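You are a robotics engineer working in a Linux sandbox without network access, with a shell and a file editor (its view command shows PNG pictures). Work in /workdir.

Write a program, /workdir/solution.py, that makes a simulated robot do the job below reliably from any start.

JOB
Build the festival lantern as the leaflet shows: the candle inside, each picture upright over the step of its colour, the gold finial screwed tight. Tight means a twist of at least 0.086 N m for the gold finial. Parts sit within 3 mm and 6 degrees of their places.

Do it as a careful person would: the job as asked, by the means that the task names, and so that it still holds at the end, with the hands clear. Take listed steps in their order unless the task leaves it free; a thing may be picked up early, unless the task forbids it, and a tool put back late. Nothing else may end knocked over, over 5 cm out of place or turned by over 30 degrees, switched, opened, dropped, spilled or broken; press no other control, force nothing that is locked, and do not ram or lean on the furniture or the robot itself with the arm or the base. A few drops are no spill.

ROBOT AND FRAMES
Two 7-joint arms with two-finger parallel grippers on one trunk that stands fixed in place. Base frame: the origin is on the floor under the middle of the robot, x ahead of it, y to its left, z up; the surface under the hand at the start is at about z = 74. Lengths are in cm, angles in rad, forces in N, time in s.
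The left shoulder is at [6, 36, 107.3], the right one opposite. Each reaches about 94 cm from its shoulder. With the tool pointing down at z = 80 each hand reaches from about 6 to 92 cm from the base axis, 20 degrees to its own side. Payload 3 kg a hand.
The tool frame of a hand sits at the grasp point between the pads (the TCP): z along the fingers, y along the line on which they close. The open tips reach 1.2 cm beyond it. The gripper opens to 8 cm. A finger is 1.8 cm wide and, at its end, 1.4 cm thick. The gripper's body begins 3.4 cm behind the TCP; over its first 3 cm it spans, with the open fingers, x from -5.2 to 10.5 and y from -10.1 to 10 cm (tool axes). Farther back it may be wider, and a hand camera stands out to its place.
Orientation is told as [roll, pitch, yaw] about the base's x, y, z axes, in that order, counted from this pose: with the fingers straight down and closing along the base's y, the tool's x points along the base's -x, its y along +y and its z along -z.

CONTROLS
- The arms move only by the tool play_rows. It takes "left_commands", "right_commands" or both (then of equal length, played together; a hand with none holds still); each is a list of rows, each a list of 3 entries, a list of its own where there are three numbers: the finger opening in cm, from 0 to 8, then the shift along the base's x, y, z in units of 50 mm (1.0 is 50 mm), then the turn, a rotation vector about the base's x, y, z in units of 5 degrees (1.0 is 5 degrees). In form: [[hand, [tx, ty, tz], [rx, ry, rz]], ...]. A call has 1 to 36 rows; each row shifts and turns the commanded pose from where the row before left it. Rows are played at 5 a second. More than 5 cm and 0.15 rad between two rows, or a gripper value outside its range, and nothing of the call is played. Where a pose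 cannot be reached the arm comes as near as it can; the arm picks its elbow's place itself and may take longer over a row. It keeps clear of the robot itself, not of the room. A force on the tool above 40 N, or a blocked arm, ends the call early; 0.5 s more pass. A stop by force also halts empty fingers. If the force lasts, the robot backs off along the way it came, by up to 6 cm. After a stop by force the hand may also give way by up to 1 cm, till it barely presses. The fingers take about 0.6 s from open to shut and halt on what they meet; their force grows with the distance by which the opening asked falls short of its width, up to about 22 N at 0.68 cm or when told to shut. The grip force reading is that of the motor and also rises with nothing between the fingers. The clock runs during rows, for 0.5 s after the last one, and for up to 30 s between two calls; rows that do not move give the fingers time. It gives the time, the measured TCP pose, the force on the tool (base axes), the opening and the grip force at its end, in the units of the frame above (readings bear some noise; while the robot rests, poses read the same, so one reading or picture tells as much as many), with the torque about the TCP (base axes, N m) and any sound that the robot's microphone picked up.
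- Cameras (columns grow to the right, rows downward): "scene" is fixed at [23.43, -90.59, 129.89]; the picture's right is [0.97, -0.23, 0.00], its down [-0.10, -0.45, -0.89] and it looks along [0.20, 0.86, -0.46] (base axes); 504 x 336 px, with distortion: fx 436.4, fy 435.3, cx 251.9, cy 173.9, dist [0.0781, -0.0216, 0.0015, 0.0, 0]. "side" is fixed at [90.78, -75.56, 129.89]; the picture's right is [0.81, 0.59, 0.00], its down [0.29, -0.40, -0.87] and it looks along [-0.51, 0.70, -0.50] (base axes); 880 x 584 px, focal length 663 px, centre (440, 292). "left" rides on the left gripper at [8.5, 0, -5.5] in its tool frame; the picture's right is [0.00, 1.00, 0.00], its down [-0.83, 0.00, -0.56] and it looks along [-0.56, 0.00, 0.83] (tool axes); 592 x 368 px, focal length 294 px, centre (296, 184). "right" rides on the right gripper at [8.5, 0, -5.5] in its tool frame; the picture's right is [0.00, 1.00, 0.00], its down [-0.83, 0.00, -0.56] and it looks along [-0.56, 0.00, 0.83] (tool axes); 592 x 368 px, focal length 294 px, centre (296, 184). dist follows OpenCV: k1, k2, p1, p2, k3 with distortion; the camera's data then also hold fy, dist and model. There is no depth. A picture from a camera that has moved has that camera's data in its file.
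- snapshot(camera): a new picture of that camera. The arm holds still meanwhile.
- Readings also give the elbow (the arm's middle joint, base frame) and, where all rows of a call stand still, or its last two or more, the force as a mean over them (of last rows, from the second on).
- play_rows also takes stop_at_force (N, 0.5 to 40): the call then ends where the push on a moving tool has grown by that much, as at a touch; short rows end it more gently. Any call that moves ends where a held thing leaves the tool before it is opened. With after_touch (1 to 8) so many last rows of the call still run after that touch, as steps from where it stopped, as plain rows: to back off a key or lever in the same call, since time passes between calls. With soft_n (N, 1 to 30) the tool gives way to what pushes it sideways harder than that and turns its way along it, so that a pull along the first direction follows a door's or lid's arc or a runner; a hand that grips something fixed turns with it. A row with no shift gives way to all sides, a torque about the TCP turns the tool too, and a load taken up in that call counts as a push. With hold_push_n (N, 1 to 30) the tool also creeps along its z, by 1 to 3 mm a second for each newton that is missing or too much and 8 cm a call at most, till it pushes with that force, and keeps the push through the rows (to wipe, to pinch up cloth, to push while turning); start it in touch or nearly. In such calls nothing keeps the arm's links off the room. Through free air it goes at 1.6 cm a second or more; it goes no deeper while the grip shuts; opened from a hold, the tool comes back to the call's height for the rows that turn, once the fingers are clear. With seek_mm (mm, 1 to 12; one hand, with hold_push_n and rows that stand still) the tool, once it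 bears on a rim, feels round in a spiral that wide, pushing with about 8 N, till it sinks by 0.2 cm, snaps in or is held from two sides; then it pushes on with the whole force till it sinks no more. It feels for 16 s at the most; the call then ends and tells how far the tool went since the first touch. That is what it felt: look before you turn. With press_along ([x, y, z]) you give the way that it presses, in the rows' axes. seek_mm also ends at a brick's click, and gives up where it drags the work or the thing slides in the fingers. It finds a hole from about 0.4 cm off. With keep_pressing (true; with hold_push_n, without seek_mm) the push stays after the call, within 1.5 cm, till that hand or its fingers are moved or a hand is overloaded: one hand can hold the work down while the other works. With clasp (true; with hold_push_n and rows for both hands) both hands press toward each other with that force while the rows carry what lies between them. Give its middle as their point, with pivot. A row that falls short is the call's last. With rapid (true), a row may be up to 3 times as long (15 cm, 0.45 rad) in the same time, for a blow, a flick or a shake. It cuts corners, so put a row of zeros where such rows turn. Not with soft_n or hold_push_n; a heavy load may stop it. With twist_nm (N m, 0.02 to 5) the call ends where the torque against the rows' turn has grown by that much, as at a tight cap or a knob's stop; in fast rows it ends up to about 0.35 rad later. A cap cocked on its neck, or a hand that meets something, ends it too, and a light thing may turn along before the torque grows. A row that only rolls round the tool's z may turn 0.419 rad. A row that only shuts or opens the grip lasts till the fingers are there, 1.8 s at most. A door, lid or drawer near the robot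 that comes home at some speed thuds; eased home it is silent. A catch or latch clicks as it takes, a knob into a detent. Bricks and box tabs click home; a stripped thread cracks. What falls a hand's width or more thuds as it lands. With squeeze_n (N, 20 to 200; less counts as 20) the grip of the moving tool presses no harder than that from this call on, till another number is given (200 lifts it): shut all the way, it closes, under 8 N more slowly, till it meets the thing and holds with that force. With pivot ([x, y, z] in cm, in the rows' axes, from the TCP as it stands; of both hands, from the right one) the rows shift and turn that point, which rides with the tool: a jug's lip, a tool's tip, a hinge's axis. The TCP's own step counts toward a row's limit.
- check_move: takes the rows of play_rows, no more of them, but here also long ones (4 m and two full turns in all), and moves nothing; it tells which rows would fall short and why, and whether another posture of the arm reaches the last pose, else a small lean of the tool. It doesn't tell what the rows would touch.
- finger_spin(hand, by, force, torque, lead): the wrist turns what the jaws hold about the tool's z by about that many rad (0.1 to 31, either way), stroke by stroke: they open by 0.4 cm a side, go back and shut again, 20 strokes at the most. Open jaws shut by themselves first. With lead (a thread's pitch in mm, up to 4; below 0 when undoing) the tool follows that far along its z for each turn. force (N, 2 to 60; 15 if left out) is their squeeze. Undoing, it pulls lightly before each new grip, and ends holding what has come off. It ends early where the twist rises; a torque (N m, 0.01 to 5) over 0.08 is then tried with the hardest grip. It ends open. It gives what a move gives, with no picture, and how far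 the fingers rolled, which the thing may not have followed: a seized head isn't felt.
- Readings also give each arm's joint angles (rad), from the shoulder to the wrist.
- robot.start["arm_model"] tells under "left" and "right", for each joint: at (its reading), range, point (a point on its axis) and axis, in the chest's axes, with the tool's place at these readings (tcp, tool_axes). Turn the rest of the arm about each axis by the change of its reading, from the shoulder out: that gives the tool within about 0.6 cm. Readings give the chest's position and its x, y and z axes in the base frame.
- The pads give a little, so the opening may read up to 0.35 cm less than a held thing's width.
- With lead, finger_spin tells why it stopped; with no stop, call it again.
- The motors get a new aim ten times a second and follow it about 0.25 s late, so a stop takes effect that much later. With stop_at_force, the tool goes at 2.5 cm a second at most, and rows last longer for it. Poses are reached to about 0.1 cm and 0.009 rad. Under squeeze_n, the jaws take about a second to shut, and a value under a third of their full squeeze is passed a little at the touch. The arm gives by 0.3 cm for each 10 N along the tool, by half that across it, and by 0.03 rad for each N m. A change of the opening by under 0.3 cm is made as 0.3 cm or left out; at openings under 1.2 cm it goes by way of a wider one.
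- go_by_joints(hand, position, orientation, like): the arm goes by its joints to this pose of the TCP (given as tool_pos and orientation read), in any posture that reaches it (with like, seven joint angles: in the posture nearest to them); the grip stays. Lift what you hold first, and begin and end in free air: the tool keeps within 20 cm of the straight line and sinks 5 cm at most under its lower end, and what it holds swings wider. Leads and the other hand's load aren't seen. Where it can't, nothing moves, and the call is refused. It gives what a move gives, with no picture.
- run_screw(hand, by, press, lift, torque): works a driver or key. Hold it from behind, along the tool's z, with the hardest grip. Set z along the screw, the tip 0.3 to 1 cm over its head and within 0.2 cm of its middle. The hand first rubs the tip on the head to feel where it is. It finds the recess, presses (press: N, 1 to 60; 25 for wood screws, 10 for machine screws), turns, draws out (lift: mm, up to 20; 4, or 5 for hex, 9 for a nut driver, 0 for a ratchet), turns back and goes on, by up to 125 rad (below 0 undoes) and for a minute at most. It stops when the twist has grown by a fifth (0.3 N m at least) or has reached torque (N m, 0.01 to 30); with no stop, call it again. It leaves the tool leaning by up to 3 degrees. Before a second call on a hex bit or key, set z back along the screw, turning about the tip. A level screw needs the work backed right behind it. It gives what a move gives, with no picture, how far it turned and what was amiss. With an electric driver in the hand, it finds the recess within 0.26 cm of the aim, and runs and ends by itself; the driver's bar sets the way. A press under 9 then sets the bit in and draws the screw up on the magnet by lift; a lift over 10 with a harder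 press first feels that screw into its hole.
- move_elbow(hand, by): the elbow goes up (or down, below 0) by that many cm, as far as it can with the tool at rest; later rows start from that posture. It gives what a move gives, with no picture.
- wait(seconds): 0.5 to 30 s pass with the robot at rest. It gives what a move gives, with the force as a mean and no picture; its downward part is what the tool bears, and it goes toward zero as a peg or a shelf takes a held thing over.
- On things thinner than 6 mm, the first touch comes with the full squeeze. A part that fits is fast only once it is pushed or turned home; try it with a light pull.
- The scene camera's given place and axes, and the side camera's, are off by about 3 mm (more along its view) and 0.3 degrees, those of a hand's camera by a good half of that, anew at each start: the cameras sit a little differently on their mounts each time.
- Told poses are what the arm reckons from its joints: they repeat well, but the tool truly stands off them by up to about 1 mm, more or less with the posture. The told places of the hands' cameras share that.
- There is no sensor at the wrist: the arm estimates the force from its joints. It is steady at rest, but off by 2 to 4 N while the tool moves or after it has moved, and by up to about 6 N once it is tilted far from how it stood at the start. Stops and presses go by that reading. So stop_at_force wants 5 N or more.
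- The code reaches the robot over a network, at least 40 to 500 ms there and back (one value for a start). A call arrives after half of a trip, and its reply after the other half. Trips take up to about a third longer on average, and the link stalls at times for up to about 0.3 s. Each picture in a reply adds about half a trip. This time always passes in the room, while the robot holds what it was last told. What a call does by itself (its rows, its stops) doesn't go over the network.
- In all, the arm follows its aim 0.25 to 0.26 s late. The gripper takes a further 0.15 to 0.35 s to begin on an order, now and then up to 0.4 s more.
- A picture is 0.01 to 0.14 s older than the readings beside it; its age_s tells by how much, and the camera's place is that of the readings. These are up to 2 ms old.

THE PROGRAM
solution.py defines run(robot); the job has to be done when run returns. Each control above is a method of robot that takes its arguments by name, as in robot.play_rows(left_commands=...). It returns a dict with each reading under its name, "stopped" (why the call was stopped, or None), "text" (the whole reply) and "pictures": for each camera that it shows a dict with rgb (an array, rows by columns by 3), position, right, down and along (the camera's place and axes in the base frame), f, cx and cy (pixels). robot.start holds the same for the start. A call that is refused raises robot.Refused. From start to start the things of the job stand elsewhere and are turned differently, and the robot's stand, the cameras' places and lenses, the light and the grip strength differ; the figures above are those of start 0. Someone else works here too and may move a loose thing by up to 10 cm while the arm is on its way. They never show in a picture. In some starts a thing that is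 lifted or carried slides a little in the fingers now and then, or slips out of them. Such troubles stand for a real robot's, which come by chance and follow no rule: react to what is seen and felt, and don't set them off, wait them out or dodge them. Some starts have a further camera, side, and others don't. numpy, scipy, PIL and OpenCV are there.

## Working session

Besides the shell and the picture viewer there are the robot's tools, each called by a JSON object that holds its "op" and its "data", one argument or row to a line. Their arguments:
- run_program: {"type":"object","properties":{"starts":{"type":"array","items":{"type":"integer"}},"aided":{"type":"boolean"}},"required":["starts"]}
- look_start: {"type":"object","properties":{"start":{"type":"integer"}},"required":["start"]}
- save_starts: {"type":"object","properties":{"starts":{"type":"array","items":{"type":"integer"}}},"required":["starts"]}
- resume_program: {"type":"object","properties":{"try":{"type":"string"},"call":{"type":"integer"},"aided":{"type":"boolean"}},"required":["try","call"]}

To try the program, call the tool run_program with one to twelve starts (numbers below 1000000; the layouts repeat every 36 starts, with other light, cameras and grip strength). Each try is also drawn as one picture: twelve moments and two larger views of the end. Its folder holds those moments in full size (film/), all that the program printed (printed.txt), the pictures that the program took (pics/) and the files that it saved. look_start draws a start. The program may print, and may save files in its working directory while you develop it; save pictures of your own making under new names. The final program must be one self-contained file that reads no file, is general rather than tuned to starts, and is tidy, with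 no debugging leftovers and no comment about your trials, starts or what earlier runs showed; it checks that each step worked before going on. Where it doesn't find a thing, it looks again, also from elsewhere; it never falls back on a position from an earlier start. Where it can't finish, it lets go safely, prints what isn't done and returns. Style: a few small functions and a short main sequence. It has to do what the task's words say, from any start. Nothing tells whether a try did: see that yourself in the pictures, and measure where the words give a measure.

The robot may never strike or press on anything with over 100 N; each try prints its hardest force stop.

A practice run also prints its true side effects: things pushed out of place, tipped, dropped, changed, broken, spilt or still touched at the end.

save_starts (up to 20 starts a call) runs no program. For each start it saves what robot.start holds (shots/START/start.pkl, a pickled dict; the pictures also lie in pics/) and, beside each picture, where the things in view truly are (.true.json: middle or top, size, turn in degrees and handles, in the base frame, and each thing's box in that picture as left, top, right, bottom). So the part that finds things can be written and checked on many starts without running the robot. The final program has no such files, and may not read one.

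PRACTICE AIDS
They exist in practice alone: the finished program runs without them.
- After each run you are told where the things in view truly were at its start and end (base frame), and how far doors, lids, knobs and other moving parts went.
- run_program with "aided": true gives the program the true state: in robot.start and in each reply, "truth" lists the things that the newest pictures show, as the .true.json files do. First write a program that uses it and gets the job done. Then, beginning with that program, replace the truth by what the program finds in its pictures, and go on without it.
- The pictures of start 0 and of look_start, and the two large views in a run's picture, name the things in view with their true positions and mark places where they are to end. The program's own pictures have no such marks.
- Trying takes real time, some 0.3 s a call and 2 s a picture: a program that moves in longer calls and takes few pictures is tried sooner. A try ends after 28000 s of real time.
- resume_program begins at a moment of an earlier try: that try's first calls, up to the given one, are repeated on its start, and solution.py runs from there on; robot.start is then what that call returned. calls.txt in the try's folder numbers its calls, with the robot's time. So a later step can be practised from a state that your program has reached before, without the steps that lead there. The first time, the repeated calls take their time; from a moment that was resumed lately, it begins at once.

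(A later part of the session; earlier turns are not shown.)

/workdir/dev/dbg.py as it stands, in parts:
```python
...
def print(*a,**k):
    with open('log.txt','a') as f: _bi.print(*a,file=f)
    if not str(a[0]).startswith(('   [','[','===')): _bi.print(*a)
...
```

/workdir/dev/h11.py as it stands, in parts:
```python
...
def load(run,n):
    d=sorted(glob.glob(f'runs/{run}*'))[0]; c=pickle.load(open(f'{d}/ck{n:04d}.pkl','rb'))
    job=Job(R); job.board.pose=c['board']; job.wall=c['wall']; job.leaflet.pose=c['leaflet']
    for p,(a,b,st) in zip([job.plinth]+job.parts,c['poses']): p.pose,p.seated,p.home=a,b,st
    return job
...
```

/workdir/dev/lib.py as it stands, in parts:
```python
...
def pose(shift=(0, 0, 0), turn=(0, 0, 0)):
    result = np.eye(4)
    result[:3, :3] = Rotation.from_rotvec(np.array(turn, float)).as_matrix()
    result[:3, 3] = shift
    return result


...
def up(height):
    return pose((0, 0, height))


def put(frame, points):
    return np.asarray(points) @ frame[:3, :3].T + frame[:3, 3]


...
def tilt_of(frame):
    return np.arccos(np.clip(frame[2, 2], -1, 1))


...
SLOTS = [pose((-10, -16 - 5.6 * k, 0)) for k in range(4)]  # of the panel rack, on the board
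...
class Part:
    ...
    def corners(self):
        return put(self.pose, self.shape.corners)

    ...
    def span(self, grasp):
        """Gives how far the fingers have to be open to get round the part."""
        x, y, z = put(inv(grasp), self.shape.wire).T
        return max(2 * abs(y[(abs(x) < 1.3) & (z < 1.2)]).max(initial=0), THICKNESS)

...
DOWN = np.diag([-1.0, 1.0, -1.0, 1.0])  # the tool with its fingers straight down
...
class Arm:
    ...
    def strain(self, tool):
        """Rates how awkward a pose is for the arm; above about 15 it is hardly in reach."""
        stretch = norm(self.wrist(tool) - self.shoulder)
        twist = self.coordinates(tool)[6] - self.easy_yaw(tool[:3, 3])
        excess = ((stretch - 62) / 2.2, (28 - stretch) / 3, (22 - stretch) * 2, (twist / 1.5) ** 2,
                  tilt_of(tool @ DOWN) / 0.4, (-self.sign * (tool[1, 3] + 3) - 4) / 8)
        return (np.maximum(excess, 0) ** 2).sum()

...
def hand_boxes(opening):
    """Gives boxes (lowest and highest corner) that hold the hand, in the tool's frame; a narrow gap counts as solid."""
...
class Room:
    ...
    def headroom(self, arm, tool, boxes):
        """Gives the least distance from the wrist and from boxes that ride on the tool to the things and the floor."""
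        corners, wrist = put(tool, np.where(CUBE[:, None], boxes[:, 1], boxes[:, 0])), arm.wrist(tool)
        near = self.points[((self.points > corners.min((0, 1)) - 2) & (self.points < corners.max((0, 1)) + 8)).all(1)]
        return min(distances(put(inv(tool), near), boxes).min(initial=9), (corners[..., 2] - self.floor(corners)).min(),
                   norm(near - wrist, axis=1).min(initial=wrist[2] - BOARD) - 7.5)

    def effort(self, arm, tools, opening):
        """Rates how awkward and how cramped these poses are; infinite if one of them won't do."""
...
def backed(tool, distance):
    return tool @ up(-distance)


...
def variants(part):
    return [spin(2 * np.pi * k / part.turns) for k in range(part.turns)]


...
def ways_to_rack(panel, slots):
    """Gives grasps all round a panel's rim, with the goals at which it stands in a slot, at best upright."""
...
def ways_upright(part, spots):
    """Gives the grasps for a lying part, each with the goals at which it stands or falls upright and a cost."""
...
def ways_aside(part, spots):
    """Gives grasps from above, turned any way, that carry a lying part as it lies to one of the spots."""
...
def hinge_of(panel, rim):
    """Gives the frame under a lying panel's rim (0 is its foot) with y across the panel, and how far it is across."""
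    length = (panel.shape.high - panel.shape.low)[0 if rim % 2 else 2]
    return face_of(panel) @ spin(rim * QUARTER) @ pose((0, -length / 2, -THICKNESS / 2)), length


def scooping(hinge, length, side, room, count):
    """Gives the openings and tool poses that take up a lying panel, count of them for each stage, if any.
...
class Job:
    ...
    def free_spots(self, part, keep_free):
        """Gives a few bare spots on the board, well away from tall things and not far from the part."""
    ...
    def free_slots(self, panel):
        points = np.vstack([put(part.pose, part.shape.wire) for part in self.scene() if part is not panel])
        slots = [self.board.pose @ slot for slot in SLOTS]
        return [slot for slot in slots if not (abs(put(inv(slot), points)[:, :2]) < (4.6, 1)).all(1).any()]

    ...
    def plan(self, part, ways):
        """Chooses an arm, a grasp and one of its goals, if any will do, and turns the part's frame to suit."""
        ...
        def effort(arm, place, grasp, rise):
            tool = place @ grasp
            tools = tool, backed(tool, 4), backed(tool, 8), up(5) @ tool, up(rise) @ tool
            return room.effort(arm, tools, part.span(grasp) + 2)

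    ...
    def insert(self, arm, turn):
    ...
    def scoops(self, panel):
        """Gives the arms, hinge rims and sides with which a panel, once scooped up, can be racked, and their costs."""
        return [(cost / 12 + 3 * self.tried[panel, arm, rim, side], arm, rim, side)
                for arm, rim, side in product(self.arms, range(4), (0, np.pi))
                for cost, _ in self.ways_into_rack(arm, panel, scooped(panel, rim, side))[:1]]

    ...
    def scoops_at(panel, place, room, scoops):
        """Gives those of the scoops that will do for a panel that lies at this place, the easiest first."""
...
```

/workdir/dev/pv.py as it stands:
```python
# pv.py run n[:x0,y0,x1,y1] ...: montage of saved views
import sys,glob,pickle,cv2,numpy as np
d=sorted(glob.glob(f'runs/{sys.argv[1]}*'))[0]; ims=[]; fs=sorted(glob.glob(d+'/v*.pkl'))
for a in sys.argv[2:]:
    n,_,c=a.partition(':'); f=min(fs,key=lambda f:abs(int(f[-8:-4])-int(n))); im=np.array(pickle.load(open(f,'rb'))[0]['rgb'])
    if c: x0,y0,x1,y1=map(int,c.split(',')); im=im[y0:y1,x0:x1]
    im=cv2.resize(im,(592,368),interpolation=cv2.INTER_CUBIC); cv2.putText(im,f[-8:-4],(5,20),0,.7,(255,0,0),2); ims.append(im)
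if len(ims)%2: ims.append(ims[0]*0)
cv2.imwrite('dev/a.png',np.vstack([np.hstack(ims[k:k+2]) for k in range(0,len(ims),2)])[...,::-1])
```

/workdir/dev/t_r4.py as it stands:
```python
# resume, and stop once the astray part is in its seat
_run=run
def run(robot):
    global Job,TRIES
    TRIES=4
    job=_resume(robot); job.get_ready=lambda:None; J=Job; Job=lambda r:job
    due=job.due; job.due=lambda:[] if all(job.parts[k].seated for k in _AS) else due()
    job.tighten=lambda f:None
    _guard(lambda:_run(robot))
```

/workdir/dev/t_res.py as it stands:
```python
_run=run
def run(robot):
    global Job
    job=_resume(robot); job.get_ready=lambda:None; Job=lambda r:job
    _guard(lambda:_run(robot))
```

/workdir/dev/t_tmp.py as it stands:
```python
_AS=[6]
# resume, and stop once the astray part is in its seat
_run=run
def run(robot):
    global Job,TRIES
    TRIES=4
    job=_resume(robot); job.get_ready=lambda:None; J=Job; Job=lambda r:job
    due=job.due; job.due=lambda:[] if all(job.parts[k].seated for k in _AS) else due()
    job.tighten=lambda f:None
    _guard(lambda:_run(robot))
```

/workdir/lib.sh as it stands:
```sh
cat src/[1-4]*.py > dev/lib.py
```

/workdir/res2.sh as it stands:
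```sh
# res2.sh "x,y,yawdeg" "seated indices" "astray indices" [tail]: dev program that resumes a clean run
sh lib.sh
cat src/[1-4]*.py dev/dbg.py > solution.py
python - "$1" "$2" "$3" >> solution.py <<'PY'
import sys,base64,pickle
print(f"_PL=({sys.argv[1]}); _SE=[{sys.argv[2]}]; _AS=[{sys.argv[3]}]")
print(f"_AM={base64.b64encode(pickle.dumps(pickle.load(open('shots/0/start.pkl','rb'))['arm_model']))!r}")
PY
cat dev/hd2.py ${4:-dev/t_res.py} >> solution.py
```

```bash
cd /workdir; cat src/2_vision.py; cat dev/h11.py; cat dev/g.sh
```

```text
# ---------------------------------------------------------------- seeing

DOWN = np.diag([-1.0, 1.0, -1.0, 1.0])  # the tool with its fingers straight down
MOUNT = np.array([[0, -0.8271, -0.5621, 8.5], [1, 0, 0, 0], [0, -0.5621, 0.8271, -5.5], [0, 0, 0, 1]])
COLOURS = {  # hue and its spread in degrees, range of saturation, least brightness
    'red': (3, 17, 0.37, 1, 0.08), 'orange': (28, 10, 0.45, 1, 0.2), 'gold': (45, 15, 0.42, 1, 0.12),
    'yellow': (56, 12, 0.4, 1, 0.2), 'blue': (217, 20, 0.3, 1, 0.1), 'purple': (272, 24, 0.25, 1, 0.12),
    'cream': (65, 42, 0.085, 0.4, 0.3), 'green': (152, 22, 0.25, 1, 0.1)}
CELL = 0.5  # of the grid on which parts are looked for
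BOARD_TINT = np.array([0.62, 1, 0.82])


def colour_masks(image):
    hue, saturation, value = cv2.split(cv2.cvtColor(cv2.GaussianBlur(image, (0, 0), 0.7) / 255, cv2.COLOR_RGB2HSV))
    return {name: np.float32((abs(wrap(hue - mean, 360)) < spread) & (saturation > pale)
                             & (saturation <= rich) & (value > dark))
            for name, (mean, spread, pale, rich, dark) in COLOURS.items()}


def without_cast(image):
    """Balances the colours on the green board, where enough of it shows."""
    board = image[colour_masks(image)['green'] > 0] + 1
    if len(board) < 3000:
        return image
    return image * np.float32(np.clip(BOARD_TINT / np.median(board / board[:, 1:2], axis=0), 0.88, 1.12))


def finger_solids(gap):
    tip = box('finger', (-0.95, 0.95), (gap / 2 - 0.05, gap / 2 + 1.6), (-0.7, 1.05))[0][1]
    root = box('finger', (-1.25, 1.25), (gap / 2 + 0.6, gap / 2 + 2.9), (-3.4, -2.2))[0][1]
    return around([('finger', tip), ('finger', np.vstack([tip[tip[:, 2] < 0], root]))], 2)


class View:
    """A picture from a hand, with the camera's pose and a mask for each colour."""

    def __init__(self, picture, gap, correction):
        axes = np.column_stack([picture[key] for key in ('right', 'down', 'along')])
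        self.told = pose(picture['position'], Rotation.from_matrix(axes).as_rotvec())
        self.camera = self.told @ correction
        self.tool = self.told @ inv(MOUNT)
        self.focal = picture['f']
        self.centre = np.array([picture['cx'], picture['cy']]) - 0.5
        self.image = np.asarray(picture['rgb'], np.float32)
        self.masks = colour_masks(without_cast(self.image))
        self.clear = np.zeros(self.image.shape[:2], np.float32)
        self.clear[3:-3, 3:-3] = 1
        self.blank(self.clear, [put(self.tool, corners) for _, corners in finger_solids(gap)])

    def blank(self, mask, solids, margin=1):
        for corners in solids:
            outline = cv2.convexHull(np.int32(self.project(corners).round()))
            cv2.fillConvexPoly(mask, outline, 0)
            cv2.polylines(mask, [outline], True, 0, margin)

    def without(self, parts):
        """Gives the view with the colours of these parts rubbed out."""
        view = copy(self)
        view.masks = {hue: mask.copy() for hue, mask in self.masks.items()}
        for part in parts:
            for hue in set(part.shape.colours) & set(COLOURS):
                solids = [put(part.pose, corners) for colour, corners in part.shape.solids if colour == hue]
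                for mask in {'gold': ('gold', 'yellow'), 'yellow': ('gold', 'yellow')}.get(hue, [hue]):
                    view.blank(view.masks[mask], solids, 5)
        return view

    def patches_of(self, part, others):
        """Gives the view with a panel's picture painted over in its colour, and blind where other parts show."""
        view = copy(self)
        view.masks = {hue: self.masks[hue].copy() for hue in set(part.shape.hues) & set(COLOURS)}
        for mask in view.masks.values() if part.thin else ():
            for outline in cv2.findContours(np.uint8(mask), cv2.RETR_EXTERNAL, cv2.CHAIN_APPROX_SIMPLE)[0]:
                cv2.fillConvexPoly(mask, cv2.convexHull(outline), 1)
        free = self.clear.copy()
        self.blank(free, [put(other.pose, corners) for other in others for _, corners in other.shape.solids])
        view.clear = self.clear * np.max([free, *view.masks.values()], axis=0)
        return view

    def project(self, points):
        return self.pixels_of(put(inv(self.camera), points))

    def pixels_of(self, local):
        return local[..., :2] / np.maximum(local[..., 2:], 0.5) * self.focal + self.centre

    def far_points(self, pixels):
        return put(self.camera, np.insert((pixels - self.centre) / self.focal, 2, 1, axis=-1) * 100)


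def sample(image, pixels):
    return cv2.remap(image, np.float32(pixels), None, cv2.INTER_LINEAR, borderMode=cv2.BORDER_REPLICATE)


def visible_edges(view, part, scene, creases):
    """Gives a part's edge points that show in a view, their pixels and their outward normals."""
    shape, eye = part.shape, view.camera[:3, 3]
    index = shape.edges_facing(put(inv(part.pose), eye), creases)
    points = put(part.pose, shape.points[index])
    pixels = view.project(points)
    along = view.project(points + 0.01 * shape.tangents[index] @ part.pose[:3, :3].T) - pixels
    normals = along[:, ::-1] * (1, -1) / (norm(along, axis=1, keepdims=True) + 1e-12)
    outward = pixels - view.project(put(part.pose, shape.centres[index]))
    normals *= np.sign((normals * outward).sum(1, keepdims=True))
    seen = sample(view.clear, pixels[None])[0] > 0.99
    if part.racked and tilt_of(part.pose) < 0.3:
        seen &= points[:, 2] > RACK
    for thing in {part, *scene}:
        seen[seen] = ~thing.hides(eye, points[seen])
        if not creases:
            beside = view.far_points(pixels[seen] + 2.5 * normals[seen])
            seen[seen] = ~thing.hides(eye, beside, shape.hues[index[seen]])
    if not creases:
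        seen &= np.isin(shape.hues[index], list(COLOURS))
    return index[seen], pixels[seen], normals[seen]


def nearest_edges(view, part, scene, stage):
    """Looks across each edge for where the part's colour ends, or else for a step in the picture.

    Gives the edge points, their normals, and the places found along these (NaN for none),
    both scaled so that a miss of 1 is the stage's whole reach.
    """
    by_colour, width, reach = stage
    reach = max(reach, min(30, width * view.focal / norm(part.middle() - view.camera[:3, 3])))
    index, pixels, normals = visible_edges(view, part, scene, not by_colour)
    if not len(index):
        return np.zeros((0, 3)), normals, np.zeros(0)
    steps = np.arange(-reach - 1.5, reach + 1.6, 0.5)
    lines = pixels[:, None] + steps[:, None] * normals[:, None]
    if by_colour:
        hues = part.shape.hues[index]
        profile = sum(sample(view.masks[hue], lines) * (hues == hue)[:, None] for hue in set(hues))
        slope, least = profile[:, :-3] - profile[:, 3:], 0.5
    else:
        along = normals[:, None, ::-1] * (1, -1)
        profile = sum(sample(view.image, lines + k * along) for k in (-1.2, 0, 1.2)) / 3
        slope, least = norm(profile[:, 3:] - profile[:, :-3], axis=2), 8
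    before, at, after = slope[:, :-2], slope[:, 1:-1], slope[:, 2:]
    peaks = (at >= before) & (at > after) & (at > least) & (at > 0.25 * at.max(1, keepdims=True))
    peaks &= sample(view.clear, lines)[:, 2:-3] > 0.99
    offsets = steps[1:-4] + 0.75 + 0.25 * (before - after) / np.minimum(before - 2 * at + after, -1e-6)
    offsets = np.where(peaks, offsets, np.inf)
    best = offsets[np.arange(len(index)), abs(offsets).argmin(1)]
    places = np.where(np.isfinite(best), best + (pixels * normals).sum(1), np.nan)
    return part.shape.points[index], normals / reach, places / reach


def misses(views, edges, frame, swell=0):
    """Gives how far each edge point is off if its part stands at frame and shows swell pixels too wide."""
    return np.concatenate([(view.project(put(frame, points)) * normals).sum(1) + swell * norm(normals, axis=1) - places
                           for view, (points, normals, places) in zip(views, edges)])


def settle(errors_of, change):
    """Finds the change, in units of its spread, that best removes the errors, outliers aside."""
    def residuals(change):
        errors = 4 * errors_of(change)
        errors = errors[np.isfinite(errors)]
        return np.r_[np.sign(errors) * np.sqrt(np.log1p(errors ** 2) * min(1, 100 / (len(errors) + 1))), change]

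    return least_squares(residuals, change, method='lm', ftol=1e-4).x


OUTLINE = ((True, 0.9, 8), (True, 0.5, 5), (True, 0.25, 3.5))  # by colour, reach in cm, least reach in pixels
CREASES = ((False, 0.9, 8), (False, 0.4, 5))
DETAIL = ((False, 0, 4), (False, 0, 2.5), (False, 0, 1.5))


def fit(part, views, scene, spread, stages=OUTLINE + DETAIL, expected=None, pivot=None):
    """Moves a part onto its edges in the views, and gives how far from its expected pose that is.

    spread tells how far it may be from there, along its axes and turned about the pivot; it is the result's unit.
    """
    expected = part.pose if expected is None else expected
    about = expected @ (pose(part.shape.middle) if pivot is None else pivot)
    local, change = inv(about) @ expected, np.zeros(7)

    def placed(change):
        return about @ pose(*(change[:6] * spread).reshape(2, 3)) @ local

    for stage in stages:
        edges = [nearest_edges(view, part, scene, stage) for view in views]
        change = settle(lambda change: misses(views, edges, placed(change), 0.3 * change[6]), change)
        part.pose = placed(change)
    return norm(change[:6])


def outline_match(part, views, scene, stage=(True, 0.16, 3)):
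    """Gives the share of the part's outline that shows where it should, and how long that outline is."""
    edges = [nearest_edges(view, part, scene, stage) for view in views]
    errors = misses(views, edges, part.pose)
    return (abs(errors) < 0.75).sum() / (len(errors) + 5), len(errors)


def edge_match(part, views, scene):
    """Gives the share of the part's edges that show where they should, whatever the colours behind them."""
    return outline_match(part, views, scene, (False, 0, 1))[0]


def shows(part, views, scene):
    return outline_match(part, views, scene)[0] > 0.33 or edge_match(part, views, scene) > 0.65


def drift(before, after, hue):
    """Gives by how many pixels the things of a colour have moved from one view to the other."""
    greys = [np.uint8(view.image.mean(2)) for view in (before, after)]
    spots = cv2.goodFeaturesToTrack(greys[0], 60, 0.02, 10, mask=np.uint8(before.masks[hue] * before.clear))
    if spots is None:
        return np.inf
    return np.median(norm(cv2.calcOpticalFlowPyrLK(*greys, spots, None)[0] - spots, axis=2))


def find_correction(view, gap):
    """Works out from the outer edges of the dark finger pads how the camera truly sits on its hand."""
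    grey = np.log(cv2.GaussianBlur(view.image.mean(2), (0, 0), 0.7) + 5)
    edge = np.vstack([np.linspace((0.84, 0.935, -0.39), (0.84, 0.935, 0.73), 12),
                      np.linspace((0.63, 0.825, -0.56), (-0.69, 0.825, -0.56), 12)]) + (0, gap / 2, 0)
    points = put(inv(MOUNT), np.vstack([edge, edge * (1, -1, 1)]))
    outward, best = np.sign(points[:, :1]) * (1.2, 0), np.zeros(3)
    for step in (0.045, 0.006):
        shifts = best + step * np.mgrid[-15:16, -15:16, -15:16].reshape(3, -1).T
        pixels = view.pixels_of(points - shifts[:, None])
        best = shifts[(sample(grey, pixels + outward) - sample(grey, pixels - outward)).sum(1).argmax()]
    return pose(best)


def probes(part, count=40):
    """Gives points just inside a part and points beside it, their hues, and +1 or -1 for which."""
    random, shape = np.random.default_rng(0), part.shape
    index = random.choice(np.flatnonzero(np.isin(shape.hues, list(COLOURS))), count)
    inside = shape.points[index] + np.clip(0.5 * (shape.centres - shape.points)[index], -0.4, 0.4)
    angles, axes = np.arange(count) * 2 * np.pi / count, [0, 2 if part.thin else 1]
    ways = np.c_[np.cos(angles), np.sin(angles)]
    ways /= abs(ways).max(1, keepdims=True)
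    beside, half = inside.copy(), (shape.high - shape.middle)[axes]
    beside[:, axes] = shape.middle[axes] + ways * (half + 0.9)
    if part.thin:
        inside[:, axes] = shape.middle[axes] + ways * (half - np.resize((0.5, 1.5), (count, 1)))
    return np.vstack([inside, beside]), np.tile(shape.hues[index], 2), np.repeat([1, -1], count)


def colours_at(views, points, hues):
    """Gives for each point how many views show it at all, and how many show it in each of the hues."""
    counts = 0
    for view in views:
        pixels = view.project(points).reshape(len(points), -1, 2)
        counts = counts + np.array([sample(mask * view.clear, pixels) for mask in (1, *map(view.masks.get, hues))])
    return counts.reshape(-1, *points.shape[:-1])


def colour_match(part, views):
    """Tells how well the part's colours show at its pose, and not beside it."""
    points, hues, signs = probes(part)
    hues, index = np.unique(hues, return_inverse=True)
    counts = colours_at(views, put(part.pose, points), hues)
    return np.choose(index, counts[1:]) @ signs / (1 + len(points) / 4 + counts[0].sum() / 2)


def likely_poses(part, views, stances, low, high, count):
    """Gives the few distinct poses, stances shifted by low to high, at which the part's colours show best."""
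    points, hues, signs = probes(part)
    hues, index = np.unique(hues, return_inverse=True)
    cells = np.int32([put(stance, points) / CELL + 0.5 for stance in stances] + np.array(1000)) - 1000
    first, size = cells.min((0, 1)), np.int32(np.subtract(high, low) / CELL) + 1
    grid = np.moveaxis(np.indices(size + cells.max((0, 1)) - first), 0, -1)
    counts = colours_at(views, (grid + first) * CELL + low, hues)
    stride = 2 if len(stances) > 100 else 1
    shares = sliding_window_view(counts[1:] / (counts[0] + 0.5), size, (1, 2, 3))[..., ::stride, ::stride, ::stride]
    ranked = []
    for stance, probed in zip(stances, cells - first):
        scores = np.tensordot(np.float32(signs), shares[(index, *probed.T)], 1)
        scores -= np.maximum(np.arange(scores.shape[2]) * stride * CELL + TABLE - BOARD, 0)
        for k in np.argpartition(-scores.ravel(), 30)[:30]:
            ranked.append((scores.flat[k], low + np.multiply(np.unravel_index(k, scores.shape), stride * CELL), stance))
    poses = []
    for _, shift, stance in sorted(ranked, key=lambda entry: -entry[0])[:1000]:
        frame = pose(shift) @ stance
        if len(poses) < count and all(norm((frame - other)[:3]) > 1.2 for other in poses):
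            poses.append(frame)
    return poses


def stances_of(part, floor, upset):
    """Gives the ways in which a part stands on a floor and, if it may be upset, leans or lies there."""
    count = 1 if part.turns == ROUND else 24 // part.turns
    stances = [spin(k * np.pi / 12) for k in range(count)]
    if upset:
        yaws = np.arange(0, 6.2, np.pi / (6 if part.turns == ROUND else 12))
        skews = np.arange(6 if part.thin else 1) * np.pi / 6
        stances += [spin(yaw) @ roll(tilt) @ pitch(skew) for yaw, tilt, skew in product(yaws, part.tilts, skews)]
    return [part.resting(stance, floor) for stance in stances]


def spread_of(slack, upset):
    """Gives how far a loose part may be off a guess that is good to about slack."""
    return np.array([slack, slack, 0.7, 0.2, 0.2, 0.2] if upset else [slack, slack, 0.07, 0.004, 0.004, 0.2])


def search(part, views, scene, near=None, hints=()):
    """Finds a part near a point, or anywhere on the table, and gives how well it matches (0 to 2)."""
    low, high = ((16, -52), (88, 54)) if near is None else (near[:2] - 11, near[:2] + 11)
    others = [other for other in scene if other is not part]
    rest = [view.without(others) for view in views]
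    patches = [view.patches_of(part, others) for view in rest]
    results, known = [], [] if part.pose is None else [part.pose]
    upward = sum(frame[:3, 2] for frame in known) + np.array([0, 0, 0.3])
    for floor, upset in ((BOARD, False), (TABLE, False), (TABLE, True)):
        stances = stances_of(part, floor, upset)
        guesses = likely_poses(part, patches, stances, (*low, 0), (*high, 4 * upset), 3 + 5 * upset)
        for part.pose in [*known, *hints, *guesses]:
            fit(part, rest, scene, spread_of(1, upset), OUTLINE + OUTLINE[-1:])
            match = outline_match(part, rest, scene)[0] + colour_match(part, patches)
            doubt = 0.07 * (upset or tilt_of(part.pose) > 0.12) + 0.02 * (floor < BOARD)
            results.append((match - doubt - 0.08 * np.clip(part.corners()[:, 2].min() - BOARD, 0, 3), part.pose, upset))
        score, part.pose, upset = max(results, key=lambda result: result[0])
        if score > 1.25 and near is None and part.turns != ROUND:
            break
    part.pose = max((part.pose @ end for end in part.ends), key=lambda frame: frame[:3, 2] @ upward)
    fit(part, views, scene, spread_of(0.2, upset), DETAIL)
    return score


def bulges(panel, view, scene, by_colour):
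    """Gives how far a panel's outline sticks out at each corner that should be cut, against the side above it."""
    points, normals, _ = edges = nearest_edges(view, panel, scene, (by_colour, 0.3, 3))
    pixel = norm(panel.middle() - view.camera[:3, 3]) / view.focal
    out = -misses([view], [edges], panel.pose) / norm(normals, axis=1) * pixel
    for side in (-1, 1):
        here = (points[:, 0] * side > 4) & np.isfinite(out)
        cut, flank = out[here & (abs(points[:, 2] - 0.2) < 0.15)], out[here & (abs(points[:, 2] - 1.5) < 1)]
        if len(cut) > 3 and len(flank) > 1:
            yield np.median(cut) - np.median(flank)


def find_top(panel, views, scene):
    """Turns a panel's frame round if its cut corners, which mark its foot, show at the other end."""
    uncut, before = [], panel.pose
    for panel.pose in (before @ end for end in panel.ends):
        uncut.append(sum(np.clip(bulge - 0.06, -0.08, 0.08) for view, by_colour in product(views, (True, False))
                         for bulge in bulges(panel, view, scene, by_colour)))
    panel.pose = before @ panel.ends[int(uncut[0] > uncut[1] + 0.03)]


def find_board(board, views):
    """Lays the board over the green that the views show, and gives the share of its outline that matches."""
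    grid = np.dstack(np.meshgrid(np.arange(10, 100, 0.5), np.arange(-60, 65, 0.5), BOARD))
    green = sum(sample((view.masks['green'] - 0.4) * view.clear, view.project(grid)) for view in views)
    cover = cv2.blur(green.clip(-0.4, 0.4), tuple(np.int32(4 * board.shape.high[:2])))
    board.pose = pose(grid.reshape(-1, 3)[cover.argmax()])
    for stages in (OUTLINE[:1] * 3, OUTLINE):
        fit(board, views, [], spread_of(1, False), stages)
    board.pose = levelled(board.pose, BOARD)
    return outline_match(board, views, [], (True, 0.4, 4))[0]


def palest(places, rim, inward, views):
    """Gives the one of the places at which a sheet looks palest inside its rim, against what lies outside."""
    inner, outer = (np.array([put(place, rim + way * inward) for place in places]) for way in (1, -1))
    steps = 0
    for view in views:
        grey = np.log(cv2.GaussianBlur(view.image.mean(2), (0, 0), 1.5) + 5)
        a, b = view.project(inner), view.project(outer)
        steps += (sample(grey, a) - sample(grey, b)).clip(-0.3, 0.6) * sample(view.clear, a) * sample(view.clear, b)
    return places[steps.sum(1).argmax()]


def find_leaflet(board, views):
    """Gives the pose of the leaflet, which stands behind the board."""
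    foot = [(0, y, 0) for y in range(-20, 21, 3)]
    sides = [(LEAFLET_LEAN * z, y, z) for y, z in product((-21, 21), range(2, 16, 3))]
    inward = [(0.8, 0, 0)] * len(foot) + [(0, -0.8 * np.sign(y), 0) for _, y, _ in sides]
    spots = [pose(board.pose[:3, 3] + (x, y, TABLE - BOARD)) for x, y in product(range(17, 35), range(8, 40))]
    places = [spot @ turn for spot, turn in product(spots, map(spin, np.linspace(-0.45, 0.45, 31)))]
    return palest(places, np.array(foot + sides), np.array(inward), views)


def find_wall(board, views):
    """Gives the y of the wall on the board's left."""
    places = [pose(board.pose[:3, 3] + (0, y, TABLE - BOARD)) for y in range(45, 70)]
    return palest(places, np.outer(range(25), (1, 0, 0)), np.array((0, 1.5, 0)), views)[1, 3]
import sys,glob,pickle,time
sys.path.insert(0,'dev')
import numpy as np
np.set_printoptions(precision=2,suppress=True,linewidth=200)
from lib import *
class R:
    start=pickle.load(open('shots/0/start.pkl','rb'))
    class Refused(Exception): pass
def load(run,n):
    d=sorted(glob.glob(f'runs/{run}*'))[0]; c=pickle.load(open(f'{d}/ck{n:04d}.pkl','rb'))
    job=Job(R); job.board.pose=c['board']; job.wall=c['wall']; job.leaflet.pose=c['leaflet']
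    for p,(a,b,st) in zip([job.plinth]+job.parts,c['poses']): p.pose,p.seated,p.home=a,b,st
    return job
if __name__=='__main__':
    job=load('069_start60',259); panel=job.parts[6]
    for p in job.scene(): print(p.name,p.middle(),p.seated)
    face = levelled(panel.pose @ face_of(panel), BOARD + THICKNESS / 2)
    flat, room = face @ inv(face_of(panel)), job.room(panel)
    tracks=job.tracks_to_brink(panel,flat)
    for c,t,l in tracks: print(round(c,1),t[0],t[len(t)//2],t[-1],len(t))
    for x,y,k in product((-2.8,0,2.8),(-3.6,0,3.6),range(12)):
        hold=face @ pose((x, y, 1.6)) @ spin(k * np.pi / 6) @ DOWN
        r=[(round(room.effort(a,[hold],0),1),round(room.headroom(a,hold,hand_boxes(0)),2)) for a in job.arms]
        if max(q[1] for q in r)>-0.01 and max(q[1] for q in r)>0.05: print(x,y,k,hold[:3,3],r)
sh dev/lg.sh $1 $2 $3 | sed 's/ | err \[[^]]*\] yaw [^ ]* tilt/ |/; s/ strain / s/g; s/ hand): *c\? */ /; s/\] None//' | cut -c1-130 | grep -v "checkpoint\|lower left -\?0.[0123]\|pick gap\|set_down done\|scoop done\|: none\|retrieve SETBACK\|scoop SETBACK\|pick SETBACK\|check_seated\|search "
```

```bash
cd /workdir; sed 's/TRIES=4/TRIES=1/' dev/t_r4.py > dev/t_tmp.py; sh res2.sh "57.0,0.0,-90" "0,1,3,4,5" "2,6" dev/t_tmp.py; tail -20 solution.py | cut -c1-150
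```

```text
_AM=b'gASVrQYAAAAAAAB9lCiMBGxlZnSUfZQojAJhdJRdlChHP9gjjaPCEYhHv78YqG1x82JHP7ggxJul41RHQAFWu5jH4oJHP4oXbdrO7g9HP/GDxLCemN1HP93Heaa1Cw9ljAVyYW5nZZRdlChd
def _resume(robot):
    import base64
    r=_Rob(robot); r.start=dict(robot.start); r.start.update({k:v for k,v in robot.wait(seconds=0.5).items() if k!='pictures'})
    if 'arm_model' not in r.start: r.start['arm_model']=_pk.loads(base64.b64decode(_AM))
    job=Job(r)
    for a in job.arms: a.move(at_height(a.tool(),110)); a.grip(8); a.calibrate()
    job.plinth.pose=pose((*_PL[:2],BOARD))@spin(np.radians(_PL[2]))
    for k in _SE: p=job.parts[k]; p.seated=True; p.pose=job.plinth.pose@p.seat; p.home=np.eye(4)
    for k in _AS: job.parts[k].home=np.eye(4)
    return job
# resume, and stop once the astray part is in its seat
_run=run
def run(robot):
    global Job,TRIES
    TRIES=1
    job=_resume(robot); job.get_ready=lambda:None; J=Job; Job=lambda r:job
    due=job.due; job.due=lambda:[] if all(job.parts[k].seated for k in _AS) else due()
    job.tighten=lambda f:None
    _guard(lambda:_run(robot))
```

{"op": "resume_program", "data": {
  "try": "074_start90",
  "call": 170
}}

```text
start 90: the program ran to its end; ended at 344 s after 21 calls; force stops 0; side effects: none; picture: runs/075_start90/film.png
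truly, at the start (base frame, cm): lantern plinth middle [57.0, 0.0, 76.4], turned -90.0 degrees; battery candle middle [39.4, 0.1, 77.8], turned 75.0 degrees; lantern post middle [41.8, 32.4, 81.4], turned -90.0 degrees; lantern post middle [41.8, 26.4, 81.4], turned -90.0 degrees; lantern post middle [41.9, 20.4, 81.4], turned -90.0 degrees; lantern post middle [41.9, 14.4, 81.4], turned -90.0 degrees; yellow picture panel middle [41.1, -16.1, 80.4], turned 0.0 degrees; blue picture panel middle [41.1, -21.7, 80.4], turned 0.0 degrees; orange picture panel middle [41.1, -27.3, 80.4], turned 0.0 degrees; purple picture panel middle [41.2, -32.9, 80.4], turned 0.0 degrees; top frame middle [53.3, 18.7, 79.3], turned -157.0 degrees; large roof middle [62.4, -22.6, 76.7], turned 79.0 degrees; small roof middle [61.1, 36.5, 76.6], turned 51.0 degrees; gold finial middle [38.7, -11.2, 76.8], turned -75.0 degrees; green craft board middle [51.0, 0.0, 75.3], turned -90.0 degrees; lantern leaflet middle [87.5, 27.1, 87.3], turned -96.0 degrees
truly, at the end (base frame, cm): lantern plinth middle [57.0, 0.0, 76.4], turned -90.0 degrees; battery candle middle [57.0, 0.0, 79.3], turned 122.0 degrees; lantern post middle [62.0, 5.0, 82.8], turned -88.0 degrees; lantern post middle [52.0, 5.0, 82.8], turned -92.0 degrees; lantern post middle [71.2, -4.2, 75.7], turned -66.0 degrees; lantern post middle [52.0, -5.0, 82.8], turned -90.0 degrees; yellow picture panel middle [41.1, -16.1, 80.4], turned 0.0 degrees; blue picture panel middle [41.1, -21.7, 80.4], turned 0.0 degrees; orange picture panel middle [74.8, 2.3, 75.3], turned -114.0 degrees; purple picture panel middle [57.0, 5.0, 82.8], turned 1.0 degrees; top frame middle [53.3, 18.7, 79.3], turned -157.0 degrees; large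 roof middle [62.4, -22.6, 76.7], turned 79.0 degrees; small roof middle [61.1, 36.5, 76.6], turned 51.0 degrees; gold finial middle [38.7, -11.2, 76.8], turned -75.0 degrees
Setback: no hand can take the post.
Not done: these parts are not in their places: post, orange panel, blue panel, yellow panel, top frame, large roof, small roof, finial.
Not done: the finial is not tight.
```

```bash
cd /workdir; cut -c1-200 runs/075_start90/log.txt; ls runs/075_start90 | tr '\n' ' '; python dev/pv.py 075 13 18 20 22
```

```text
[3] calibrate [-0.006  0.063 -0.018  0.     0.     0.   ]
[6] calibrate [ 0.084  0.018 -0.18   0.     0.     0.   ]
   [15] fit board d=[ 0.01  -0.031 -0.052  0.001  0.     0.003] out=0.77/276 det=0.67/1144
   [15] fit board d=[ 0.01  -0.018 -0.053  0.002 -0.001 -0.   ] out=0.77/276 det=0.66/1147
[15] find_surroundings leaflet [78.021 27.951 74.     0.     0.    -0.12 ] wall 58.0
   [15] search lantern 1.40 at [56.974 -0.002 82.187] tilt 0.2 yaw -89.8
   [15] search large roof 1.64 at [ 62.376 -22.536  76.783] tilt 0.2 yaw 78.9
   [15] search top frame 1.77 at [53.345 18.627 79.36 ] tilt 0.2 yaw 22.5
   [15] search small roof 1.33 at [61.312 36.512 76.672] tilt 0.1 yaw 51.0
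   [15] search finial 1.68 at [ 38.743 -11.199  76.921] tilt 0.0 yaw 0.5
   [15] search post 0.92 at [68.543 -5.384 77.622] tilt 63.3 yaw -68.5
   [15] search orange panel 1.74 at [74.659  2.236 75.584] tilt 89.7 yaw 50.5
   [15] search blue panel 1.16 at [ 41.094 -21.697  80.422] tilt 0.2 yaw -179.8
   [15] search yellow panel 1.45 at [ 41.049 -16.074  80.488] tilt 0.3 yaw 0.1
=== checkpoint 15 survey
   [19] search post 1.39 at [71.247 -4.097 75.76 ] tilt 81.7 yaw -65.6
[19] inspect post at [71.247 -4.097 75.76 ] tilt 82 slope 8 board [51.021 -0.049 75.2    0.     0.     0.003]
[19] plan post: none
[19] make_room False
[19] retrieve SETBACK no hand can take the post
[19] install SETBACK no hand can take the post
Setback: no hand can take the post.
Not done: these parts are not in their places: post, orange panel, blue panel, yellow panel, top frame, large roof, small roof, finial.
Not done: the finial is not tight.
calls.txt ck0015.pkl film film.png log.txt pics printed.txt shots.pkl solution.py v0003.pkl v0006.pkl v0008.pkl v0010.pkl v0013.pkl v0015.pkl v0017.pkl v0019.pkl 
```

View /workdir/dev/a.png

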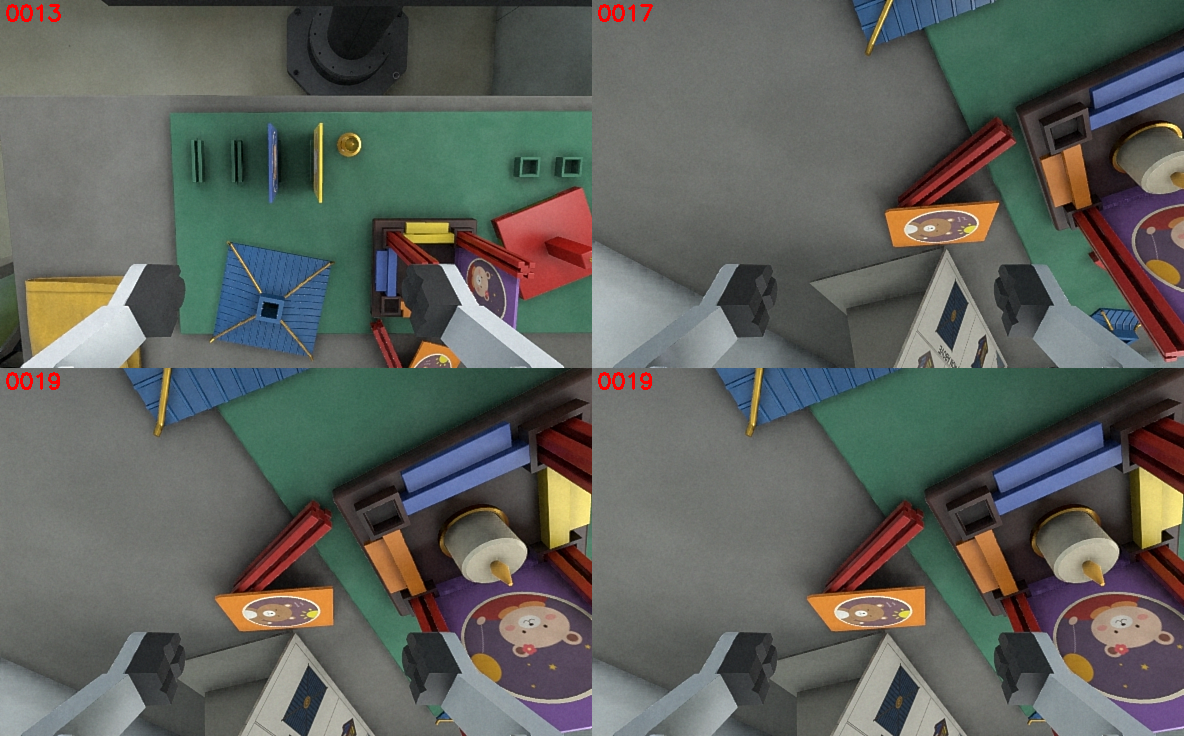

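```bash
cd /workdir; cat > dev/h12.py <<'E'
import sys; sys.path.insert(0,'dev')
from h11 import *
job=load('075_start90',15); post,panel=job.parts[2],job.parts[6]
sh=pickle.load(open('runs/075_start90/shots.pkl','rb'))
post.pose=sh[19][-1]['after']
print(put(post.pose,[(0,0,0),(0,0,12.4)])); print(panel.corners())
for a in job.arms: a.can_follow=lambda *p:True
job.park=lambda but=None:None
room=job.room(panel)
t=time.time(); sc=job.scoops(panel); print('scoops',[(round(c,1),a.side,r,round(s)) for c,a,r,s in sc])
for rim in range(4):
    h,l=hinge_of(panel,rim); H=panel.pose@h
    print(rim,'hinge',H[:3,3],'rim',put(H,(0,l,0)))
    for side in (0,np.pi):
        path=scooping(H,l,side,room,1)
        for a in job.arms:
            print('  ',round(side),a.side,[(round(a.strain(t),0),round(room.headroom(a,up(.2)@t,hand_boxes(g)),1)) for g,t in path])
print(job.scoops_at(panel,panel.pose,room,sc))
print('shift panel',job.plan(panel,ways_to_rack(panel,job.free_slots(panel))))
for skip in (False,True):
    if skip: panel.pose=job.board.pose@SLOTS[2]
    spots=job.free_spots(post,()); print([s[:3,3] for s in spots])
    for name,ways in (('up',ways_upright(post,spots)),('aside',ways_aside(post,spots))):
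        room=job.room(post); ok=[]
        for g,goals,c in ways:
            for a in job.arms:
                for turn in variants(post):
                    tool=post.pose@turn@g
                    e=room.effort(a,[tool,backed(tool,4),backed(tool,8),up(5)@tool,up(12)@tool],post.span(g)+2)
                    if e<np.inf: ok.append((round(e,1),a.side,tool[:3,3].round(1),round(tilt_of(tool@DOWN),2)))
        print(skip,name,len(ways),len(ok),ok[:5], job.plan(post,ways) is not None)
E
python dev/h12.py
```

```text
[[76.84 -1.56 74.87]
 [65.66 -6.63 76.65]]
[[68.21  0.69 76.52]
 [68.57  0.27 76.59]
 [77.7  -3.81 76.64]
 [68.25  0.76 76.81]
 [68.6   0.34 76.88]
 [77.73 -3.74 76.93]
 [71.49  7.99 74.31]
 [72.04  8.01 74.24]
 [81.17  3.93 74.29]
 [71.52  8.06 74.6 ]
 [72.07  8.08 74.53]
 [81.2   4.   74.58]]
scoops [(np.float64(0.6), 'left', 0, 0), (np.float64(0.6), 'left', 0, 3), (np.float64(6.8), 'left', 1, 0), (np.float64(6.7), 'left', 1, 3), (np.float64(16.3), 'left', 2, 0), (np.float64(16.3), 'left', 2, 3), (np.float64(6.7), 'left', 3, 0), (np.float64(6.8), 'left', 3, 3), (np.float64(0.0), 'right', 0, 0), (np.float64(0.0), 'right', 0, 3), (np.float64(5.8), 'right', 1, 0), (np.float64(1.2), 'right', 1, 3), (np.float64(11.2), 'right', 2, 0), (np.float64(11.2), 'right', 2, 3), (np.float64(1.2), 'right', 3, 0), (np.float64(5.8), 'right', 3, 3)]
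0 hinge [69.85  4.34 75.41] rim [79.44  0.06 75.46]
   0 left [(np.float64(122.0), np.float64(0.2)), (np.float64(108.0), np.float64(0.0)), (np.float64(89.0), np.float64(0.0)), (np.float64(54.0), np.float64(1.8)), (np.float64(45.0), np.float64(1.3)), (np.float64(62.0), np.float64(0.8))]
   0 right [(np.float64(100.0), np.float64(0.2)), (np.float64(92.0), np.float64(0.0)), (np.float64(79.0), np.float64(0.0)), (np.float64(56.0), np.float64(1.8)), (np.float64(51.0), np.float64(1.3)), (np.float64(62.0), np.float64(0.8))]
   3 left [(np.float64(128.0), np.float64(0.3)), (np.float64(115.0), np.float64(0.3)), (np.float64(95.0), np.float64(1.2)), (np.float64(60.0), np.float64(1.8)), (np.float64(51.0), np.float64(1.3)), (np.float64(69.0), np.float64(0.8))]
   3 right [(np.float64(83.0), np.float64(0.3)), (np.float64(75.0), np.float64(0.3)), (np.float64(63.0), np.float64(1.2)), (np.float64(41.0), np.float64(1.8)), (np.float64(36.0), np.float64(1.3)), (np.float64(47.0), np.float64(0.8))]
1 hinge [72.91 -1.67 76.61] rim [76.38  6.07 74.27]
   0 left []
   0 right []
   3 left []
   3 right []
2 hinge [79.44  0.06 75.46] rim [69.85  4.34 75.41]
   0 left [(np.float64(9.0), np.float64(-1.1)), (np.float64(9.0), np.float64(-1.3)), (np.float64(9.0), np.float64(-0.4)), (np.float64(9.0), np.float64(0.7)), (np.float64(10.0), np.float64(-1.1)), (np.float64(9.0), np.float64(-2.2))]
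   0 right [(np.float64(3.0), np.float64(-2.1)), (np.float64(4.0), np.float64(-1.4)), (np.float64(4.0), np.float64(0.0)), (np.float64(6.0), np.float64(0.7)), (np.float64(8.0), np.float64(2.2)), (np.float64(6.0), np.float64(0.0))]
   3 left [(np.float64(3.0), np.float64(-1.1)), (np.float64(3.0), np.float64(-1.3)), (np.float64(3.0), np.float64(-0.4)), (np.float64(3.0), np.float64(0.7)), (np.float64(4.0), np.float64(-1.1)), (np.float64(3.0), np.float64(-2.2))]
   3 right [(np.float64(18.0), np.float64(-2.1)), (np.float64(19.0), np.float64(-1.4)), (np.float64(20.0), np.float64(0.0)), (np.float64(23.0), np.float64(0.7)), (np.float64(25.0), np.float64(1.3)), (np.float64(23.0), np.float64(0.0))]
3 hinge [76.38  6.07 74.27] rim [72.91 -1.67 76.61]
   0 left [(np.float64(23.0), np.float64(0.0)), (np.float64(22.0), np.float64(0.0)), (np.float64(20.0), np.float64(1.3)), (np.float64(18.0), np.float64(3.7)), (np.float64(19.0), np.float64(2.0)), (np.float64(20.0), np.float64(0.3))]
   0 right [(np.float64(4.0), np.float64(0.0)), (np.float64(4.0), np.float64(0.0)), (np.float64(4.0), np.float64(1.3)), (np.float64(6.0), np.float64(3.7)), (np.float64(9.0), np.float64(2.0)), (np.float64(6.0), np.float64(0.3))]
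   3 left [(np.float64(18.0), np.float64(0.0)), (np.float64(17.0), np.float64(0.0)), (np.float64(14.0), np.float64(1.1)), (np.float64(12.0), np.float64(1.6)), (np.float64(12.0), np.float64(1.6)), (np.float64(14.0), np.float64(0.3))]
   3 right [(np.float64(4.0), np.float64(0.0)), (np.float64(4.0), np.float64(0.0)), (np.float64(5.0), np.float64(1.1)), (np.float64(7.0), np.float64(1.6)), (np.float64(10.0), np.float64(1.6)), (np.float64(7.0), np.float64(0.3))]
[]
shift panel None
[array([48.94, 29.95, 75.2 ]), array([60.95, 25.98, 75.2 ]), array([ 51.1 , -30.05,  75.2 ]), array([ 53.06, -16.04,  75.2 ])]
False up 40 0 [] False
False aside 226 0 [] False
[array([48.94, 29.95, 75.2 ]), array([60.95, 25.98, 75.2 ]), array([ 53.06, -16.04,  75.2 ]), array([41.04, -6.08, 75.2 ])]
True up 40 9 [(np.float64(25.9), 'right', array([73.7, -3. , 75.8]), np.float64(0.2)), (np.float64(18.7), 'left', array([73.7, -3. , 75.6]), np.float64(0.0)), (np.float64(9.2), 'right', array([73.7, -3. , 75.6]), np.float64(0.0)), (np.float64(17.7), 'left', array([73.7, -3. , 75.6]), np.float64(0.0)), (np.float64(14.9), 'right', array([73.7, -3. , 75.6]), np.float64(0.0))] False
True aside 226 66 [(np.float64(22.3), 'left', array([75.7, -2.1, 75.6]), np.float64(0.0)), (np.float64(20.5), 'right', array([75.7, -2.1, 75.6]), np.float64(0.0)), (np.float64(10.3), 'right', array([75.7, -2.1, 75.9]), np.float64(0.35)), (np.float64(18.1), 'left', array([75.7, -2.1, 75.9]), np.float64(0.35)), (np.float64(15.7), 'right', array([75.7, -2.1, 75.9]), np.float64(0.35))] True
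```

```bash
cd /workdir; for d in runs/0[3-7]*; do if [ -f $d/log.txt ] && grep -q "left the fingers" $d/printed.txt 2>/dev/null; then echo "$d $(grep -h 'left the fingers' $d/printed.txt | sed 's/Setback: the //; s/ left the fingers.//' | tr '\n' ',') | $(grep -h -m1 'inspect.*panel' $d/log.txt | sed 's/board \[\([^]]*\)\]/B \1/; s/|.*//' | cut -c1-120) | $(tail -1 $d/printed.txt | cut -c1-20)"; fi; done
```

```text
runs/030_start0 post,finial, |  | Setback: the finial 
runs/030_start3 yellow panel, |  | Setback: the left ar
runs/033_start0 post, |  | tight False cpu 138
runs/033_start3 orange panel, |  | tight False cpu 502
runs/033_start6 post,purple panel, |  | tight False cpu 338
runs/043_start42 candle, |  | cpu 168
runs/044_start42 finial, |  | The lantern is built
runs/047_start104 post,small roof, |  | cpu 119
runs/047_start72 post,top frame, |  | cpu 137
runs/047_start75 post,small roof,small roof, |  | cpu 145
runs/047_start80 large roof, |  | cpu 109
runs/048_start2 orange panel, | [159] inspect purple panel at [ 63.501 -26.586  76.032] tilt 87 slope 6 B 62.35  -0.398 75.205  0.001  0.     0.008  | Setback: the fingers
runs/048_start29 post,purple panel, | [241] inspect purple panel at [ 41.659 -34.796  76.968] tilt 75 slope 15 B 41.066 -4.297 75.147 -0.001 -0.001  0.026  | Setback: the yellow 
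runs/048_start8 post, | [193] inspect purple panel at [ 50.488 -35.244  80.45 ] tilt 0 slope 90 B 61.456 -2.56  75.102  0.001 -0.    -0.029  | Setback: dropped.
runs/052_start33 yellow panel, | [157] inspect purple panel at [ 42.695 -42.77   75.838] tilt 90 slope 8 B 42.633 -7.084 75.2    0.     0.    -0.017  | Setback: the fingers
runs/058_start12 post, | [252] inspect orange panel at [ 37.558 -33.807  80.571] tilt 6 slope 84 B 47.492 -6.146 75.2    0.     0.    -0.002 | cpu 89
runs/058_start23 blue panel, | [238] inspect blue panel at [ 42.122 -26.095  80.454] tilt 5 slope 85 B 52.116 -5.001 75.2    0.     0.    -0.006 | cpu 174
runs/058_start24 finial, |  | cpu 67
runs/058_start27 small roof, | [198] inspect purple panel at [ 37.79  -33.443  80.574] tilt 5 slope 85 B 47.42  -1.025 75.2    0.     0.     0.    | cpu 111
runs/060_start23 post,yellow panel,small roof,small roof, | [299] inspect yellow panel at [ 41.952 -21.407  80.535] tilt 6 slope 84 B 52.117 -4.99  75.2    0.     0.    -0.005 | cpu 145
runs/060_start27 purple panel, | [164] inspect purple panel at [ 37.591 -34.099  80.532] tilt 2 slope 88 B 47.426 -1.021 75.2    0.     0.    -0.    | cpu 117
runs/060_start28 top frame, |  | cpu 80
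runs/060_start36 post, |  | cpu 90
runs/069_start59 post, |  | cpu 112
runs/069_start60 post,orange panel, | [169] inspect purple panel at [ 42.498 -33.957  80.515] tilt 0 slope 90 B 52.527 -1.096 75.2    0.     0.    -0.    | cpu 424
runs/069_start62 post, |  | cpu 106
runs/069_start63 post,post, |  | cpu 163
runs/069_start65 top frame,finial, | [172] inspect purple panel at [ 31.899 -36.7    80.55 ] tilt 5 slope 85 B 41.26  -4.119 75.2    0.     0.     0.018 | cpu 173
runs/071_start74 small roof, |  | cpu 112
runs/071_start83 post, |  | cpu 345
runs/071_start87 top frame,large roof, |  | cpu 124
```

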